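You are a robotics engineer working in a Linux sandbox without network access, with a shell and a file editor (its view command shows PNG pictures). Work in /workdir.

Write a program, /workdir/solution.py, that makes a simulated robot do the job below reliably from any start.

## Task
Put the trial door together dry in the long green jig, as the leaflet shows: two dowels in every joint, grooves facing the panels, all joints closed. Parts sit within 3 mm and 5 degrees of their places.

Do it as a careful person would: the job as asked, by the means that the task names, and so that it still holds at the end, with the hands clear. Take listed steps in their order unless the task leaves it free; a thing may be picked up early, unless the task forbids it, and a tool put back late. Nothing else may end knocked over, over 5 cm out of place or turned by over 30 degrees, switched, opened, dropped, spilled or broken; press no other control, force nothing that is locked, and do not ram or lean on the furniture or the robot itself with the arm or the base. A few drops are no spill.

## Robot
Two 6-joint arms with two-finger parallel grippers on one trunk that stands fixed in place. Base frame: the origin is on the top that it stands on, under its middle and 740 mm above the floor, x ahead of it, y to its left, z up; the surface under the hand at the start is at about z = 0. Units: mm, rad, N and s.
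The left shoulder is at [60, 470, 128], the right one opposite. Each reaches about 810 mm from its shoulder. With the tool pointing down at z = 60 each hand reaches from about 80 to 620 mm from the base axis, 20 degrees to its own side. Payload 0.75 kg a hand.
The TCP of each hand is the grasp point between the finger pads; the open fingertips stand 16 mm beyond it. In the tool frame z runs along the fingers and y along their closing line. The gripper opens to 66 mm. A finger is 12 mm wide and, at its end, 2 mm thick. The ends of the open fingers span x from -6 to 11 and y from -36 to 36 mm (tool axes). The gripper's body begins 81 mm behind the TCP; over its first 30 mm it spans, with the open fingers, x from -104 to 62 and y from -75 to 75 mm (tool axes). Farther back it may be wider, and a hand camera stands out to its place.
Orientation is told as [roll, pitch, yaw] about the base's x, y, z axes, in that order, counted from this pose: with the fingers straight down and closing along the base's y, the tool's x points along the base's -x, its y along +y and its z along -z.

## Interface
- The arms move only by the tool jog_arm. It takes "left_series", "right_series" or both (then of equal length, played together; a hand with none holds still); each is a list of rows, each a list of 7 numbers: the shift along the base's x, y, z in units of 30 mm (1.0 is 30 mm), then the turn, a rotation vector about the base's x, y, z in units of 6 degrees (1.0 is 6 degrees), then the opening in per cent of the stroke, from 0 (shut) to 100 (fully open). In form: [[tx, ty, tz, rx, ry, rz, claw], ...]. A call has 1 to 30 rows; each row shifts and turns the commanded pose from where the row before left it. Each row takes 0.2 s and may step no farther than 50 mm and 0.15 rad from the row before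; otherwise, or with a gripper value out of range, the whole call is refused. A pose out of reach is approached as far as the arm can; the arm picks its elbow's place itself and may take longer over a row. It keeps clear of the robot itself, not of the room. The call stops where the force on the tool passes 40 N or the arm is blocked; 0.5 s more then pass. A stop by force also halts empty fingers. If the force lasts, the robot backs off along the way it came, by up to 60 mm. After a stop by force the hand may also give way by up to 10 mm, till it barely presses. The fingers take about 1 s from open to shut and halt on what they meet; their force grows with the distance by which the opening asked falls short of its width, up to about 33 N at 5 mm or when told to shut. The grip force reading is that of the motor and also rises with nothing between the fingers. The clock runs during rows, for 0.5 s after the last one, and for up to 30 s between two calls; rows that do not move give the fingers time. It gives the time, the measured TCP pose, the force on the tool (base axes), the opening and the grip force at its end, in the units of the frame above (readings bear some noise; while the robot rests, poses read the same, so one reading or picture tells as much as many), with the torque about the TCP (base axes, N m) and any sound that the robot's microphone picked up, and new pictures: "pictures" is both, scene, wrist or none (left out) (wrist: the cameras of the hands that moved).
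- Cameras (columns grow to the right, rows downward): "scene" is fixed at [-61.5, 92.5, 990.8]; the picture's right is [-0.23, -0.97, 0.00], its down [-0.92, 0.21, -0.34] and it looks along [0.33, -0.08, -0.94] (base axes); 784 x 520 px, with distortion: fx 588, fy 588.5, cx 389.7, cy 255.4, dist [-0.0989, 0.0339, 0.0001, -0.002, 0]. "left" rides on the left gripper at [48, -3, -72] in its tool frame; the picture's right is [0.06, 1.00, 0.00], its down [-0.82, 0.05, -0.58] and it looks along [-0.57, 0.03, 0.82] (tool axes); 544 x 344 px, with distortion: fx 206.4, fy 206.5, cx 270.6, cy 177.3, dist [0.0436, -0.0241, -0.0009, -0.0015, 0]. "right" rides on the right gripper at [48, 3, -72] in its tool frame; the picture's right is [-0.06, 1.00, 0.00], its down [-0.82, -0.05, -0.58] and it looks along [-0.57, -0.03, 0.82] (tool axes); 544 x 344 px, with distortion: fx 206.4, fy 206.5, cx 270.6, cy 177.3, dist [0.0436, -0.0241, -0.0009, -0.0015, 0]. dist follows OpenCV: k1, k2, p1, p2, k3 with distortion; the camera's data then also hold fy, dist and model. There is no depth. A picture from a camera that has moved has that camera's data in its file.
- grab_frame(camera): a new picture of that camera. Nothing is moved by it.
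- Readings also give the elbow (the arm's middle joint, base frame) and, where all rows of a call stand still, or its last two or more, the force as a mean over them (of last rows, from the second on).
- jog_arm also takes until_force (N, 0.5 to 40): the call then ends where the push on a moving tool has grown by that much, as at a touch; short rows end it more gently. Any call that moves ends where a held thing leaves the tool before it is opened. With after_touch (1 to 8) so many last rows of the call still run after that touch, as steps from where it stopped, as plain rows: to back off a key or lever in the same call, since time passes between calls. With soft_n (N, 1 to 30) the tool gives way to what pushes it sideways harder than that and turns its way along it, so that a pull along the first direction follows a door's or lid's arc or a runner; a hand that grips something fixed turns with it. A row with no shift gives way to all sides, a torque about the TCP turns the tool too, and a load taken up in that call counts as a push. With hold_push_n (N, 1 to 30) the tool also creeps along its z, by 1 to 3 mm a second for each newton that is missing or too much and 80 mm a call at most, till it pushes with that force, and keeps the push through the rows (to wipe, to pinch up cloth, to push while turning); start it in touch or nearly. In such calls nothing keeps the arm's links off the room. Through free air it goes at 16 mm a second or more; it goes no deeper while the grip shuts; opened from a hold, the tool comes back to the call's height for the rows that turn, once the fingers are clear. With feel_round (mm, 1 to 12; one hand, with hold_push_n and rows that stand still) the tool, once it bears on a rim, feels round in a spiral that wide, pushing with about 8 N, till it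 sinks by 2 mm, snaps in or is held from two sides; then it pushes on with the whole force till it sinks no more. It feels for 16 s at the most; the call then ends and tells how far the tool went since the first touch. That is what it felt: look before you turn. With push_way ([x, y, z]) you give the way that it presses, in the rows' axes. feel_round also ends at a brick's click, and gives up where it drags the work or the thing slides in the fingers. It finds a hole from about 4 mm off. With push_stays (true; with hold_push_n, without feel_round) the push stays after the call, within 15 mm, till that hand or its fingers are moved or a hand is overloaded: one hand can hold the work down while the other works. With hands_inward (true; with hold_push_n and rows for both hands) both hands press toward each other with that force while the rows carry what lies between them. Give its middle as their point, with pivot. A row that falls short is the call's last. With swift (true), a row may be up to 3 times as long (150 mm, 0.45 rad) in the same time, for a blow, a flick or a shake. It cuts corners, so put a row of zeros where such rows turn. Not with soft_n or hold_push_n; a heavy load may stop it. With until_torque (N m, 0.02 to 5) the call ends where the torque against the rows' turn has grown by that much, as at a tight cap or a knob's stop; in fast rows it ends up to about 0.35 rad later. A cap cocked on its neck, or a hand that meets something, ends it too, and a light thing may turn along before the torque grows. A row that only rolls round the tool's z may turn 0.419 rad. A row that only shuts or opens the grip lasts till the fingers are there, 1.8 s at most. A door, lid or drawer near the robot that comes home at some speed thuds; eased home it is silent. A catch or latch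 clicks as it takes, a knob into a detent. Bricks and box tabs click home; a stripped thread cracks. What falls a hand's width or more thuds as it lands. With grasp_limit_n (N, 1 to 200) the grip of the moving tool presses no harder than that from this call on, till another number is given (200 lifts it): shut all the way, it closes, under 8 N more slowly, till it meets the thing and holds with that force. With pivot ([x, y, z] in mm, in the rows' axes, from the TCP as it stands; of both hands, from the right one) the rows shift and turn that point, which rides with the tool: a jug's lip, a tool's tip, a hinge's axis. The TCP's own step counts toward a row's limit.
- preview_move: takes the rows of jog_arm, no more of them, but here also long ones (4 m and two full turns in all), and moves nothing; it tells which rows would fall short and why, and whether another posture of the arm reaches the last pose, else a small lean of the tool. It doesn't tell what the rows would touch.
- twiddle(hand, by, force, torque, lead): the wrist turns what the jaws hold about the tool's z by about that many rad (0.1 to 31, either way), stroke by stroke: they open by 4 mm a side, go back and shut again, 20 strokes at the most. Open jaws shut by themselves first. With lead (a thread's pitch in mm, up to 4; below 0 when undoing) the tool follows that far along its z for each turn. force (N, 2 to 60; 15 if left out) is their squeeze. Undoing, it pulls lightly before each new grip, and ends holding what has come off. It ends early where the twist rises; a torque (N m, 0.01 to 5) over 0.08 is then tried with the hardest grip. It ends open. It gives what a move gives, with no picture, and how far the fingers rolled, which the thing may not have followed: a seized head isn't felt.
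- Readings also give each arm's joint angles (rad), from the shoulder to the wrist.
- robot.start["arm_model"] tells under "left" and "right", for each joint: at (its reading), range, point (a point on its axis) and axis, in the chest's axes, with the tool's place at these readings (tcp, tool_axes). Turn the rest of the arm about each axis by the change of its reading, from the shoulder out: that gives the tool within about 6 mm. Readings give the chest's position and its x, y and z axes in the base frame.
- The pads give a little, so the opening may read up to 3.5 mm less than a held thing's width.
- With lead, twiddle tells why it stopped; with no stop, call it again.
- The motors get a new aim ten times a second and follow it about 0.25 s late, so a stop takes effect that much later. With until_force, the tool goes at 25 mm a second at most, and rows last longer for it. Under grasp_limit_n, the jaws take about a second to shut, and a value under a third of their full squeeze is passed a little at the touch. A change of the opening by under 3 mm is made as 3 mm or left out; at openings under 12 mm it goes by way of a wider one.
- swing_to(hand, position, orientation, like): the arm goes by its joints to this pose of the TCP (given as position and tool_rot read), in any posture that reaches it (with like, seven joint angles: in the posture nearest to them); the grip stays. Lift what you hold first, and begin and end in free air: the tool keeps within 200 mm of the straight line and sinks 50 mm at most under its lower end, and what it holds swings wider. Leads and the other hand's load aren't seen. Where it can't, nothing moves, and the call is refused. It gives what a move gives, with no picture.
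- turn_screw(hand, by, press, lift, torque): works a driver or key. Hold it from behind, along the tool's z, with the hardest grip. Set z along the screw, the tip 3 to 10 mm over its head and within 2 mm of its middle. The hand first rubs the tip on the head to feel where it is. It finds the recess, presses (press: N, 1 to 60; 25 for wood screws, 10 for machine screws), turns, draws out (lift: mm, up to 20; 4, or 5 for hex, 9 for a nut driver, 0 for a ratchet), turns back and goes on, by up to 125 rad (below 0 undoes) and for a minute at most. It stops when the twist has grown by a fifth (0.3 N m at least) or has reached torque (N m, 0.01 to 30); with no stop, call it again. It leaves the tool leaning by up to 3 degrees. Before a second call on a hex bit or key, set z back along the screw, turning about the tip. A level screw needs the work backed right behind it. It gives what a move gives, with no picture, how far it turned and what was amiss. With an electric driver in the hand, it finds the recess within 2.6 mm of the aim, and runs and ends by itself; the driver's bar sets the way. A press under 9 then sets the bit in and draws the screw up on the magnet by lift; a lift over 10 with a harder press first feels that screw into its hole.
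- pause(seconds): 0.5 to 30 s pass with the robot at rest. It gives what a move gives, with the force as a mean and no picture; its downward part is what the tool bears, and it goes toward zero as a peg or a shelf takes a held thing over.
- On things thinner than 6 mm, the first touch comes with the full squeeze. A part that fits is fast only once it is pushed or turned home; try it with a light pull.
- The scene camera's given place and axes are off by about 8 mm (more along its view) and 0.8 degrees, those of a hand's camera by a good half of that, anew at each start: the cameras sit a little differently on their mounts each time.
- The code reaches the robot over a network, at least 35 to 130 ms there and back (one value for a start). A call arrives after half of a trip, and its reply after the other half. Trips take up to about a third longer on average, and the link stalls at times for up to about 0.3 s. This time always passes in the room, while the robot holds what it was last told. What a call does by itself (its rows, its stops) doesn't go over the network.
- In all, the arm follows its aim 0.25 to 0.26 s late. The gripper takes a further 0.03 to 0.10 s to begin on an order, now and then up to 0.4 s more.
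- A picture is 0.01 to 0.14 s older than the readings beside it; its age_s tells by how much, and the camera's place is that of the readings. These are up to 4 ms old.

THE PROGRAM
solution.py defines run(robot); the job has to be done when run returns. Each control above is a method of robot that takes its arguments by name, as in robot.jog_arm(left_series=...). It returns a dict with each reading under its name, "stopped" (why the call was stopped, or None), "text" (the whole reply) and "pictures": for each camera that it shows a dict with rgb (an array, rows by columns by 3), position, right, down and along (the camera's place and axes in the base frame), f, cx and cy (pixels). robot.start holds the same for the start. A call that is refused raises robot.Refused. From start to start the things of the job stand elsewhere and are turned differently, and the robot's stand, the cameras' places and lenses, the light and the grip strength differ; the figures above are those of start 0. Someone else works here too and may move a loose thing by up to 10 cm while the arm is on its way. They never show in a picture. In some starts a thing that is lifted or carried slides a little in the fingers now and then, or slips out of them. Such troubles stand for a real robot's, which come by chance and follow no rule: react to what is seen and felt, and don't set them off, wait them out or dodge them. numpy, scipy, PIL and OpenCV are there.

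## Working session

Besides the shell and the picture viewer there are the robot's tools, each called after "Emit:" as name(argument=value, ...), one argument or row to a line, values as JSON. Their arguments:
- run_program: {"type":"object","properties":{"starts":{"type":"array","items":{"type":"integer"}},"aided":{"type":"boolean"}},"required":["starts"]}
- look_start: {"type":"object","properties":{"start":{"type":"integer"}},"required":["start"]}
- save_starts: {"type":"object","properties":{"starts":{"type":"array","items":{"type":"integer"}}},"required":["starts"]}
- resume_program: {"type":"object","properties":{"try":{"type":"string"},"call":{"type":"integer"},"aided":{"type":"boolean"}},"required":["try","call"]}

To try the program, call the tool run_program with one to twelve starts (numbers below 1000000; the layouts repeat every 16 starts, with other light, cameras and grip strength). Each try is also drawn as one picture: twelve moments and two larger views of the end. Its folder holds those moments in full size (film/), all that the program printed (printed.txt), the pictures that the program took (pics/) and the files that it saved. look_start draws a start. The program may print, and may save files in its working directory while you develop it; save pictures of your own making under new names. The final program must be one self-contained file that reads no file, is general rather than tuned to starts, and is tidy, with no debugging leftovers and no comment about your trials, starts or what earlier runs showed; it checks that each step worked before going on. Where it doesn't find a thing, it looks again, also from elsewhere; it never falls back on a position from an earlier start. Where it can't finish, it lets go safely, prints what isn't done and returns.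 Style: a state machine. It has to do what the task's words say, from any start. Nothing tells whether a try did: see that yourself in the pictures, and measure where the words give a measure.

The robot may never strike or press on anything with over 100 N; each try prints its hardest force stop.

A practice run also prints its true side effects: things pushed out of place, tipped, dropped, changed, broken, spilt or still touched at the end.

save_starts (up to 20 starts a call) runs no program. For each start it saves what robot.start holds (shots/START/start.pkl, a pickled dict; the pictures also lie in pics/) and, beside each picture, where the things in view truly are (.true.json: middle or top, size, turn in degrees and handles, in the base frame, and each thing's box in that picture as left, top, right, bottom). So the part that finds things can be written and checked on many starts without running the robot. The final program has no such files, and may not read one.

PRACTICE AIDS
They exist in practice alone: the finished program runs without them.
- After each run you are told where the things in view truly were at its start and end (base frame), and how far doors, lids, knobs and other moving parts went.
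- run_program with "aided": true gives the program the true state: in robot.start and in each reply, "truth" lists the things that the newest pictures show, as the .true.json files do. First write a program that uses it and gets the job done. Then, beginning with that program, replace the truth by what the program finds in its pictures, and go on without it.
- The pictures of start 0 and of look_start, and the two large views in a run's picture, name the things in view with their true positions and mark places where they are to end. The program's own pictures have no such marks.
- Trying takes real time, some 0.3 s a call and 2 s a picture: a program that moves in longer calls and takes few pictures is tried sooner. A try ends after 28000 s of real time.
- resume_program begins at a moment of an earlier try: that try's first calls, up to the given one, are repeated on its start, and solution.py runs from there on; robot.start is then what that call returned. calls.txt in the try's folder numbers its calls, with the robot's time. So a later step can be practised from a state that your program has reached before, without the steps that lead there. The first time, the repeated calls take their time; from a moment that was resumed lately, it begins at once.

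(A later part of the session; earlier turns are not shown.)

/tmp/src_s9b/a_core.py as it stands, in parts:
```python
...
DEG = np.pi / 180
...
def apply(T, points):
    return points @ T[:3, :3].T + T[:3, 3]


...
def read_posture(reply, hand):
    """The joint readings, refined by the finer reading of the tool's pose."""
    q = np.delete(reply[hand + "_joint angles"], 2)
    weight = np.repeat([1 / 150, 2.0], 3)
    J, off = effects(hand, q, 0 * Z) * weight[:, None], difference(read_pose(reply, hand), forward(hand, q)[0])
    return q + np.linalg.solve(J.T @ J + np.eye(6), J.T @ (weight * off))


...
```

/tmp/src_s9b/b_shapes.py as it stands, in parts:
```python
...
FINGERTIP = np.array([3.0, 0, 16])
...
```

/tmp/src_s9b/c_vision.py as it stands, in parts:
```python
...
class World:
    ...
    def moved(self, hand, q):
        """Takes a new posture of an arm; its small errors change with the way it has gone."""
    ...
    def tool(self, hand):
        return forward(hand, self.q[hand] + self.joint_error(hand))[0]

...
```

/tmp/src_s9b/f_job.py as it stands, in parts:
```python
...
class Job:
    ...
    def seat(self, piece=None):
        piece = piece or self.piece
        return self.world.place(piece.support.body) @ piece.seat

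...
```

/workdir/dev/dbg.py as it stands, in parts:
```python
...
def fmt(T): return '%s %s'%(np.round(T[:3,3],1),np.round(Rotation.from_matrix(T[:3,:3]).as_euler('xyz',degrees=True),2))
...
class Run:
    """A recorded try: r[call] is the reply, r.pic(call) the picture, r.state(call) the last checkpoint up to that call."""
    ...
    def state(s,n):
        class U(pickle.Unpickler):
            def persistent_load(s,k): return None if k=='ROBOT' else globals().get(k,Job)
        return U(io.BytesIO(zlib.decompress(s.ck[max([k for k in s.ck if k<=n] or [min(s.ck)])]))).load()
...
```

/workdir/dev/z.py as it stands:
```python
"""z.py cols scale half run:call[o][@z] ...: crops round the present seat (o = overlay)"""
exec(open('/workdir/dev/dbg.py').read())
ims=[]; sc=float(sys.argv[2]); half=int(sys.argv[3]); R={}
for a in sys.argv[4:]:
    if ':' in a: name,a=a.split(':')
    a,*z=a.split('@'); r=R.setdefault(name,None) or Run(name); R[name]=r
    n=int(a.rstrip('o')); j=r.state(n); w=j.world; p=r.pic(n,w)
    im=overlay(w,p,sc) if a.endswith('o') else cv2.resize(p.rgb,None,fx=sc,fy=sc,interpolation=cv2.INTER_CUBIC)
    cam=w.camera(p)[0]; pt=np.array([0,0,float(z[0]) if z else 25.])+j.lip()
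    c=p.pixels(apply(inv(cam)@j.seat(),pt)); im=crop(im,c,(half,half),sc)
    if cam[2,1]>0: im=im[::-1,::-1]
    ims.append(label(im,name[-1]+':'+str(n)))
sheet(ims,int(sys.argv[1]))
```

View /workdir/pics/b.png

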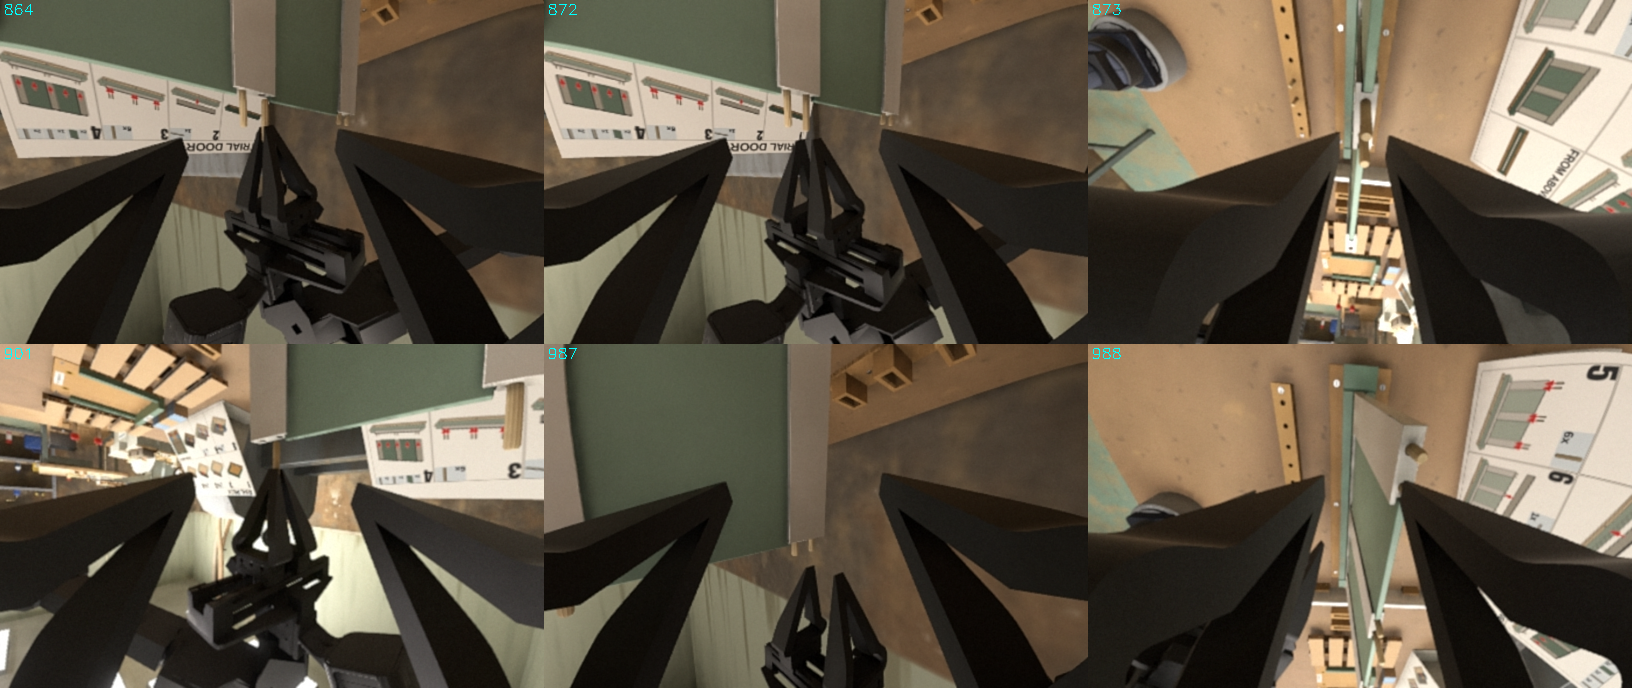

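View /workdir/runs/033_start27/film.png

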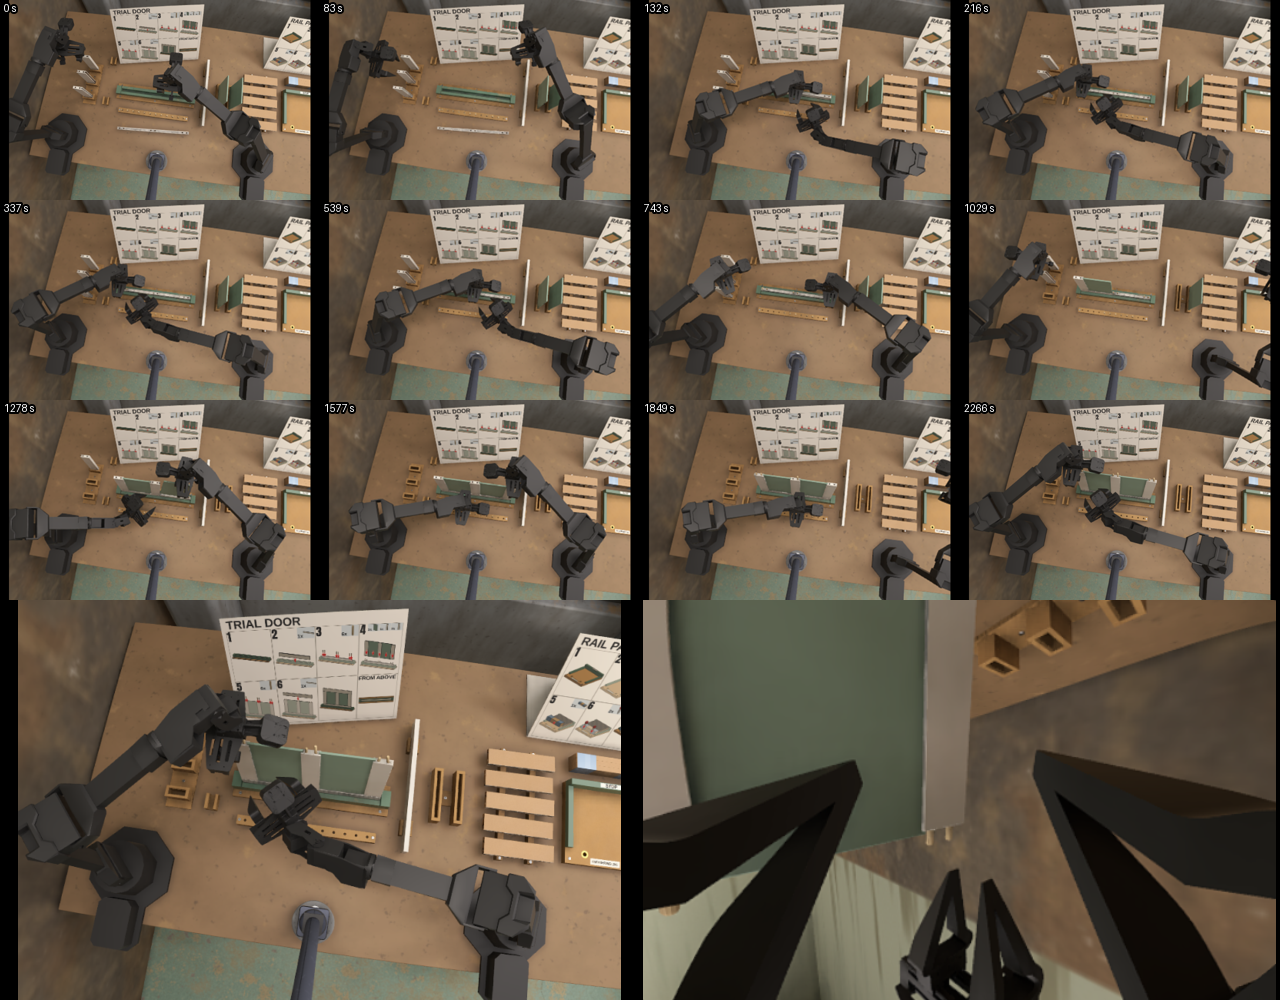

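```bash
cd /workdir && python3 dev/z.py 4 5 36 033_start27:825o@25 826o@25 789o@25 957o@25 033_start22:1071o@25 1072o@25 1033o@25 991o@25; python3 - <<'EOF'
exec(open('/workdir/dev/dbg.py').read())
for name,a,b in (('033_start27',818,833),('033_start22',1064,1079),('033_start22',1025,1042),('033_start22',983,998)):
    r=Run(name); j=r.state(a+8); w=j.world; h=j.hand; print(name, fmt(j.seat()))
    for n in range(a,b):
        d=r[n]
        if d['call']=='grab_frame' and n>a: continue
        w.moved(h,read_posture(d,h)); T=w.tool(h)
        print(n,d['call'][:3],len(d['args'].get(h+'_series',[])),apply(T,FINGERTIP)-apply(j.seat(),35*Z),np.round(T[:2,2]/DEG,1),d[h+'_grip_width'],d.get(h+'_mean force',d[h+'_ft_force']))
EOF
```

```text
033_start27 [316.8  41.1 214.4] [-0.33 -0.04 -0.15]
818 gra 0 [-1.28  0.9  14.51] [  0.5 -14.9] 4.6 [-5.41, 7.1, -4.27]
819 jog 6 [ 0.14 -0.86  6.71] [  0.1 -14.1] 4.6 [-0.2, 1.34, 2.38]
820 jog 7 [ 0.65 -0.98  4.  ] [  0.  -13.9] 4.6 [-3.43, 5.0, 2.9]
821 jog 7 [ 0.95 -1.64  1.66] [ -0.1 -13.8] 4.6 [-4.47, 6.0, 5.36]
822 swi 0 [ 0.36 -1.32  1.76] [ -0.3 -13.7] 4.6 [-5.6, 5.3, -9.1]
823 jog 3 [ 0.67 -1.76  2.05] [ -0.2 -13.8] 19.4 [1.28, -1.62, 0.17]
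824 jog 6 [ 0.39 -1.76 21.71] [ -0.3 -13.8] 19.4 [-7.21, 10.3, -7.83]
827 jog 3 [ 0.41 -1.79 21.74] [ -0.3 -13.8] 0.0 [-0.62, 1.43, 0.52]
828 jog 6 [-0.37 -3.03 17.94] [ -0.1 -17.7] 0.0 [7.55, -10.49, 6.12]
829 jog 5 [-0.41 -3.38 15.75] [ -0.2 -17.7] 0.0 [-1.05, 2.44, 1.8]
830 jog 29 [ 0.51 -5.03 14.69] [ -0.1 -17.9] 0.0 [0.21, -0.73, 13.44]
831 jog 29 [ 0.47 -2.09  3.97] [ -1.  -16.1] 0.0 [-1.81, 2.76, -0.27]
832 jog 29 [  1.34  -3.56 -24.1 ] [ -3.  -12.9] 0.0 [-2.29, 2.85, -1.08]
033_start22 [316.4  56.5 213.9] [ 0.33 -0.03 -0.28]
1064 gra 0 [-0.21  3.42 14.71] [ -0.5 -10.6] 4.5 [4.61, -5.71, 4.76]
1065 jog 7 [0.41 1.19 5.76] [-1.2 -9.8] 4.5 [-5.1, 6.72, -2.68]
1066 jog 7 [0.19 1.06 3.42] [-1.6 -9.4] 4.5 [-6.41, 8.86, 0.48]
1067 jog 7 [0.22 0.89 3.45] [-1.7 -9.4] 4.5 [-4.35, 7.26, 5.9]
1068 swi 0 [0.24 0.86 3.48] [-1.7 -9.4] 4.5 [2.9, -4.6, 4.9]
1069 jog 3 [0.24 0.86 3.48] [-1.7 -9.4] 19.5 [3.25, -4.6, 2.79]
1070 jog 6 [ 0.92  0.39 23.55] [-1.5 -9.5] 19.5 [-7.39, 11.65, -9.12]
1073 jog 3 [-0.42 -0.46 23.18] [-1.8 -9.6] 0.0 [-7.29, 11.03, -8.12]
1074 jog 7 [-0.53 -2.75 19.81] [ -0.1 -14.9] 0.0 [7.51, -11.56, 7.0]
1075 jog 5 [-0.04 -2.66 17.74] [ -0.2 -14.7] 0.0 [-6.6, 9.87, -2.98]
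1076 jog 29 [-0.12 -4.46 15.31] [ -0.4 -14.5] 0.0 [4.98, -8.53, 19.79]
1077 jog 29 [ 0.2  -2.32  3.81] [ -1.2 -12.6] 0.0 [1.56, -2.54, 2.98]
1078 jog 29 [  2.5   -1.34 -21.57] [-3.1 -9.1] 0.0 [-0.44, -0.49, 1.13]
033_start22 [315.8  37.4 214.1] [ 0.09 -0.24 -0.15]
1025 gra 0 [-0.85  1.82 10.99] [ -0.3 -14.1] 4.5 [-1.51, 2.34, -2.86]
1026 jog 5 [0.17 0.4  5.55] [ -0.5 -13.7] 4.5 [-3.04, 5.2, -0.07]
1027 jog 7 [ 0.23 -0.16  3.38] [ -0.6 -13.6] 4.5 [-4.11, 5.98, 3.08]
1028 jog 7 [ 0.45 -0.32  3.01] [ -0.6 -13.5] 4.5 [0.46, -0.14, 10.05]
1029 swi 0 [ 0.42 -0.24  3.  ] [ -0.7 -13.5] 4.5 [-1.4, 1.6, -0.6]
1030 jog 3 [ 0.42 -0.24  3.  ] [ -0.7 -13.5] 19.5 [-1.99, 4.01, -3.8]
1031 jog 6 [ 0.71  0.06 22.78] [ -0.5 -13.6] 19.5 [-7.55, 11.95, -8.72]
1034 jog 3 [-0.07 -1.37 22.94] [ -0.8 -13.8] 0.0 [-6.34, 9.75, -7.08]
1035 jog 6 [-0.66 -1.94 19.3 ] [  0.1 -17.9] 0.0 [6.93, -10.73, 6.43]
1036 jog 5 [ 0.22 -3.08 17.12] [ -0.1 -17.9] 0.0 [0.8, -1.83, 4.58]
1037 jog 29 [ 2.   -4.89 14.9 ] [ -0.2 -18. ] 0.0 [3.44, -5.03, 15.62]
1038 jog 29 [ 0.85 -0.68 13.63] [ -0.7 -17.1] 0.0 [0.18, 0.08, 10.45]
1039 jog 29 [ 2.36 -3.59  0.94] [ -1.9 -16.2] 0.0 [-0.66, 1.26, 12.43]
1040 jog 29 [-0.77 -3.18  0.62] [ -3.1 -16.2] 0.0 [-5.55, 8.19, 16.91]
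1041 jog 8 [ 0.84 -3.04  1.16] [ -2.8 -16.3] 0.0 [1.38, -2.15, 4.52]
033_start22 [317.1 210.4 214.2] [-0.2   0.06 -0.27]
983 gra 0 [-2.39  1.73 12.17] [ 0.  -0.2] 4.5 [-2.08, 2.12, -0.93]
984 jog 6 [-0.58  0.04  6.  ] [-0.6  0.4] 4.5 [-1.52, 1.27, 0.21]
985 jog 7 [ 0.78 -0.23  2.35] [-1.   0.7] 4.5 [0.0, 0.17, 2.41]
986 jog 7 [ 2.2  -1.46 -2.76] [-1.5  1.2] 4.5 [0.02, 0.15, 2.5]
987 swi 0 [ 2.   -1.24 -2.77] [-1.6  1.3] 4.5 [1.6, -1.3, 1.5]
988 jog 3 [ 2.   -1.24 -2.77] [-1.6  1.3] 19.5 [0.89, -0.59, 0.58]
989 jog 6 [ 1.8  -1.16 16.97] [-1.6  1.3] 19.5 [-6.01, 5.97, -6.53]
992 jog 3 [ 2.39 -1.74 17.  ] [-1.6  1.3] 0.0 [-5.83, 6.16, -6.14]
993 jog 5 [ 0.39  1.22 11.37] [-0.   0.2] 0.0 [7.27, -6.72, 5.59]
994 jog 4 [-0.76  1.08 11.24] [-0.4  0.2] 0.0 [-0.15, -0.01, -1.71]
995 jog 5 [-0.3   0.37  8.43] [-0.7  0.5] 0.0 [-1.93, 2.04, -0.25]
996 jog 29 [ 1.83 -0.39 -0.56] [-1.7  1.6] 0.0 [1.16, -1.46, 2.21]
997 jog 29 [-0.79 -0.21 -1.25] [-2.6  1.7] 0.0 [0.31, -0.94, 17.17]
```

View /workdir/pics/a.png

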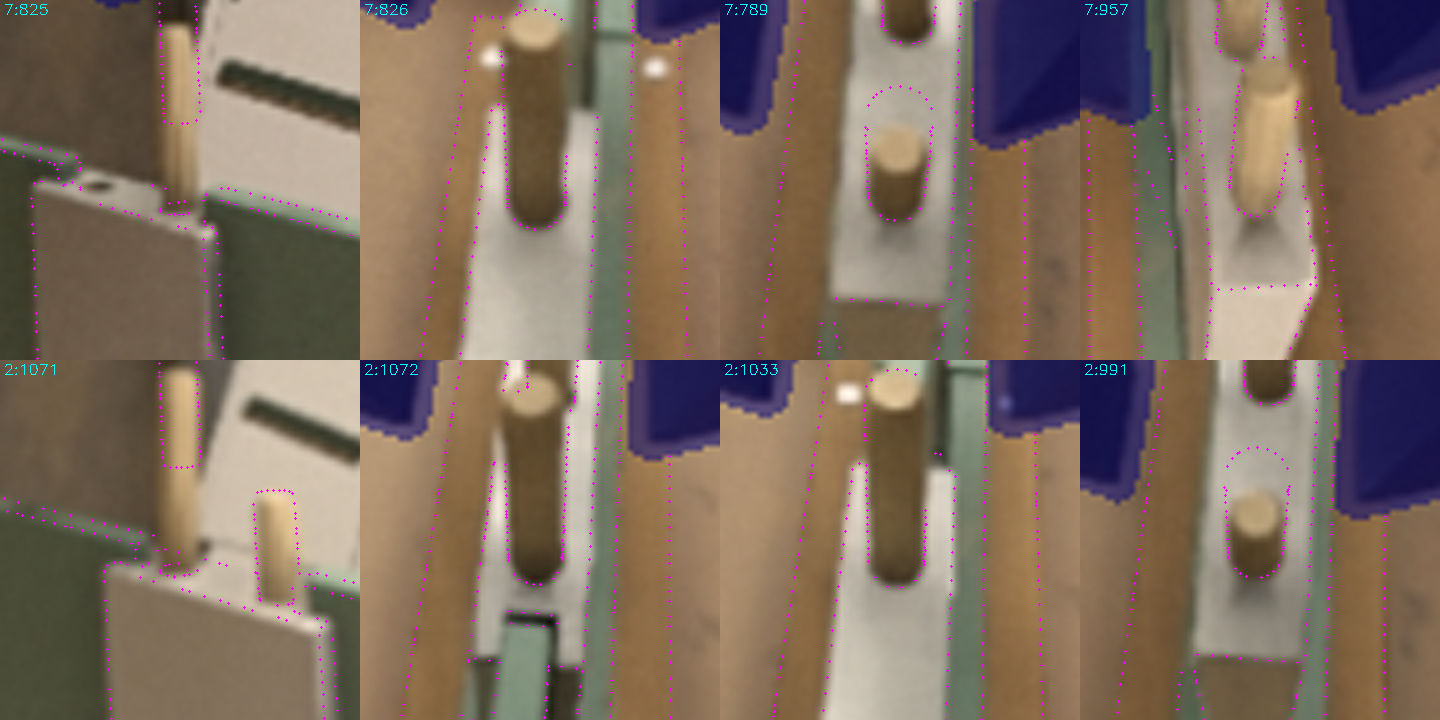

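```bash
cd /workdir
dev/lr 033_start23 262 275 150 | grep -v "lead\|fit" ; dev/lr 033_start24 548 570 150 | grep -v "lead" | tail -22;  dev/lr 033_start19 20 30 150 | grep -v "lead" | tail -22; dev/lr 033_start19 460 470 250 | grep -v "lead"
```

```text
[262] press right 3.0 0.0 24 [ 0.39 -0.22 1.35] [-2.31 -4.88 25.82]
[264] left at [-0.67 0.07 2.73]
[266] ## check dowel under the right stile t=674
[266] RESULT dowel under the right stile [-0. -0. 0. 0. 0. 0.] 1
[266] ## choose dowel under the right stile t=674
[266] grip right 11 0 0 9.0 75
[266] ## reach dowel under the right stile t=674
[270] look [0.89 0.89]
[270] look part 0.17
[270] TROUBLE reach the part is not where it was
[270] ## search dowel under the right stile t=689
[550] wider 42.0 5 0.92
[550] look [0.86 0.82 0.67 0. 0. 0.92]
[550] look load 0.79
[550] seen [-0.02 1.17 0.77 0.25 0.14 -0.01]
[550] ## release right panel t=1279
[552] ## check right panel t=1284
[554] look [0.89 0.82 0.69 0. 0. 0.8 ]
[554] look door 0.93
[554] RESULT right panel [ 0.04 0.37 0.17 0.07 -0.03 -0. ] 0.93
[554] ## choose right panel t=1284
[554] TROUBLE choose there is no way to grip the part
[554] ## search right stile t=1284
[567] fit [ 12. 42. 180.05] [421.2 385.6 4.3] [ 0.01 -0.05 -0.33] 90
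[567] ## choose right stile t=1315
[567] TROUBLE choose there is no way to grip the part
[567] ## search right stile t=1315
[27] calibrated 0.75
[27] calibrated 0.7
[27] rack ((0.6341463414634146), 2) scene 0.78
[27] fit [ 12. 346. 42.] [396.8 88.2 1.5] [-0.09 -1.31 10.91] 90
[27] fit [ 12. 346. 42.] [ 365.1 -248. 8. ] [-0.01 0.34 90.96] 73
[27] fit [ 12. 346. 42.] [361. 270.9 2.6] [ 0.31 -0.65 11.06] 54
[27] fit [ 12. 346. 42.] [360.9 270.9 2.6] [ 0.29 -0.63 11.06] 54
[27] fit [ 12. 346. 42.] [360.7 270.7 3.1] [ 0.49 -0.6 11.07] 53
[27] fit [ 12. 346. 42.] [360.5 271.6 1.5] [-0.02 -0.82 11.09] 47
[27] fit [ 12. 346. 42.] [360.4 271.8 1.7] [ 0.05 -0.82 11.09] 47
[27] fit [ 12. 346. 42.] [361.3 268. 2.1] [ 0.06 -0.79 11.06] 47
[27] fit [ 12. 42. 180.05] [405. 336.5 4.8] [-0.44 0.18 0.68] 77
[27] fit [ 12. 42. 180.05] [254.9 335.2 5.6] [-0.01 0.18 0.75] 75
[27] fit [ 12. 42. 180.05] [328.9 335.6 6. ] [ 0.16 -0.14 -179.72] 67
[27] fit [ 5. 118. 188.] [ 348.3 -377.9 7.9] [ 0.49 2.39 90.82] 64
[27] TROUBLE take_stock not all parts are seen
[27] ## survey None t=43
[461] look [0. 0.]
[461] look part 0.97
[461] ## grasp muntin t=1087
[464] width 10.9 28.8
[464] ## hoist muntin t=1093
[465] STOP stopped in row 8 (left hand): the held thing left the tool; the commanded pose is now the measured one
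[466] TROUBLE hoist a move was cut short
[466] ## let_go muntin t=1096
[468] ## search muntin t=1100
```

```bash
cd /workdir && for s in 16 17 19 20 21 22 24 26 27 28 30; do echo "== $s"; grep -v 'CHECKPOINT $' runs/033_start$s/log.txt | grep "CHECKPOINT slide\|  slid \[\|TROUBLE" | sed 's/  */ /g; s/CHECKPOINT slide//; s/TROUBLE/T/' | awk '/slid \[/{gsub(/[][]/," "); printf " (%.1f %.1f %.1f|%.1f)", $3,$4,$5,$6; next} / T /{printf " T:%s", $3; next} {printf "\n%s %s%s", $1, substr($2,1,1), substr($3,1,1)}' | grep "(" | cut -c1-110; done
```

```text
== 16
[421] rp (0.1 3.0 1.7|-1.4) T:slide
[456] rp (-0.7 3.9 0.9|-1.3) T:slide
[477] rp (1.1 0.7 2.2|-2.5) (-2.0 -1.6 3.9|-0.6) T:check T:check T:lower T:lower T:lower T:lower T:lower T:low
[630] rp (-4.3 3.6 -0.6|-1.5) T:slide
[666] rp (0.2 -1.4 -0.4|-3.0) (-2.8 -7.9 0.9|-2.2) T:poise
[776] rp (-4.0 0.6 -4.0|-1.7) (-0.9 1.0 0.7|0.1)
[851] mt (0.5 0.9 0.9|-1.7) (1.5 -0.7 -4.3|0.4)
[970] lp (2.2 -0.6 -0.2|-2.4) (0.1 0.1 -2.5|0.0) T:poise
[1046] lp (-5.9 -1.9 -3.8|-2.7) (-6.0 -8.4 -4.5|-2.1) T:poise
[1162] lp (1.1 -0.6 10.2|-2.7) (-3.5 -0.6 15.7|-0.3) T:poise
[1228] lp (-6.5 5.6 -4.4|0.7) T:slide
== 17
[359] lp (0.6 -0.3 -1.7|2.1) (-0.3 1.3 -3.0|0.5)
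[483] mt (0.3 2.8 2.6|3.1) (-0.8 3.9 1.6|1.2)
[545] rp (-6.6 2.9 0.5|2.7) (-7.2 5.0 -23.0|-0.2) T:poise
[629] rp (-1.4 2.2 -3.5|2.7) (-0.8 2.1 -15.3|2.2) T:choose T:choose T:choose T:choose T:choose T:choose T:choo
== 19
[417] rp (-0.3 -1.5 0.1|-2.1) (-2.7 -1.2 -1.3|-0.0) T:hoist
[495] mt (-1.2 2.1 -0.9|-0.9) T:slide
[508] mt (0.2 -2.0 1.5|-2.5) (0.3 -1.5 -3.1|-0.0)
[649] lp (0.8 0.5 0.8|-2.2) (-0.9 -1.2 1.1|-0.1) T:lower T:lower T:lower T:lower T:lower T:lower T:lower T:low
[864] lp (3.0 -0.8 0.2|-2.5) (-0.8 -0.5 -1.4|0.0) T:poise
[930] lp (-8.3 -7.8 -2.1|-4.0) (-5.2 -10.0 -4.8|-2.7) T:poise
== 20
[376] rp (-0.7 1.4 0.1|-1.6) (-1.5 0.5 1.1|0.2)
[442] mt (1.3 -0.4 2.2|-2.5) (0.1 -1.6 -2.1|-0.2)
[598] lp (1.2 1.6 1.2|-1.9) (0.1 1.4 0.7|0.6) T:poise
[692] lp (-4.3 4.8 -7.9|0.0) T:slide
[736] lp (0.2 1.6 -0.4|-2.1) (-1.8 0.8 3.8|0.1) T:poise
[803] lp (-9.4 -6.4 1.3|-3.4) (-6.3 -8.9 -6.7|-2.4) T:poise
== 21
[530] lp (4.3 -3.5 -5.4|1.0) T:slide
== 22
[521] lp (-6.5 3.9 -5.6|3.0) (-5.9 4.6 -5.4|1.4) T:poise
[623] lp (2.3 1.8 -2.2|2.9) (-1.2 2.1 -3.5|0.3)
[696] mt (0.6 1.9 1.9|2.6) (-1.8 1.9 -1.0|0.1)
[752] rp (1.7 -1.6 -3.2|1.0) (-0.9 2.4 -5.5|1.1) T:check
[854] rs (-0.3 -0.6 2.9|2.2) (-1.6 1.1 3.0|-0.3) T:press T:straighten T:poise T:poise T:poise T:push T:lower T
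== 24
[362] lp (-1.3 -1.4 -1.9|1.4) (-0.5 -1.1 -2.5|-0.5)
[434] mt (-1.3 -1.4 3.0|1.6) (-1.7 1.5 1.1|-0.3) T:lower
[506] rp (1.0 -0.7 -2.1|2.2) (-0.4 -0.8 -4.2|-0.4) T:choose T:choose T:choose T:choose T:choose T:choose T:cho
== 26
[431] rp (-0.2 -0.8 2.5|-3.1) (-2.1 -3.5 2.2|-1.6) T:check
[533] mt (0.9 -2.3 -0.2|-2.8) (-1.8 -2.4 -3.7|-0.6)
[645] lp (-0.2 1.6 1.2|-1.6) (-0.8 0.8 0.8|0.7) T:poise
[717] lp (-4.8 3.9 -8.0|-0.1) T:slide
[774] lp (1.6 2.6 -1.6|-1.5) T:slide
[789] lp (-6.9 -4.0 -2.7|-3.0) (-6.0 -7.6 -4.1|-2.0) T:poise
== 27
[364] lp (1.1 -5.3 -2.5|0.1) T:slide
[406] lp (-0.2 1.7 -2.4|2.4) (-0.2 2.3 -3.4|0.1)
[462] mt (-0.2 1.9 2.6|2.8) (-1.4 1.5 0.7|-0.1)
[518] rp (-0.2 -5.3 -4.0|1.3) T:slide
[562] rp (-3.4 -6.8 -3.2|0.0) T:slide
[578] rp (1.1 -0.8 0.7|1.9) (-0.5 2.4 -2.4|0.4) T:check
[660] rs (1.0 -0.4 3.7|1.8) (0.1 1.4 0.6|0.5) T:press T:press T:press T:straighten T:straighten T:straighten T
== 28
[426] lp (2.4 -2.8 -4.2|1.3) T:slide
[444] lp (2.0 -0.5 -1.1|1.9) (2.3 0.4 -0.7|-0.1) T:check T:check T:check T:lower T:check T:check T:check T:che
[720] lp (-1.4 -1.0 2.2|2.4) (-1.1 0.8 -1.1|0.2) T:lower T:lower T:lower T:lower T:lower T:lower T:lower T:low
[855] lp (-3.5 -2.9 -1.3|1.4) T:slide
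== 30
[352] lp (1.3 0.0 1.9|2.1) (-0.2 1.3 -0.8|0.1)
[415] mt (-0.5 3.9 2.4|3.3) (-0.2 3.9 1.2|1.5)
[471] rp (1.8 -3.3 -1.5|1.9) T:slide
[494] rp (2.5 -3.1 0.3|2.2) T:slide
[510] rp (2.1 -1.7 1.3|2.9) (-2.3 3.4 -16.7|1.0) T:poise
[579] rp (-4.2 4.8 -15.7|4.5) (-10.8 -17.8 3.3|0.9) T:slide
[646] rp (7.5 -16.0 -5.7|-3.9) T:slide
```

```bash
cd /workdir && ls && wc -l src/*.py
```

```text
dev
pics
runs
shots
solution.py
src
start0
  163 src/a_core.py
  161 src/b_shapes.py
  384 src/c_vision.py
  122 src/d_find.py
  259 src/e_motion.py
  724 src/f_job.py
 1813 total
```

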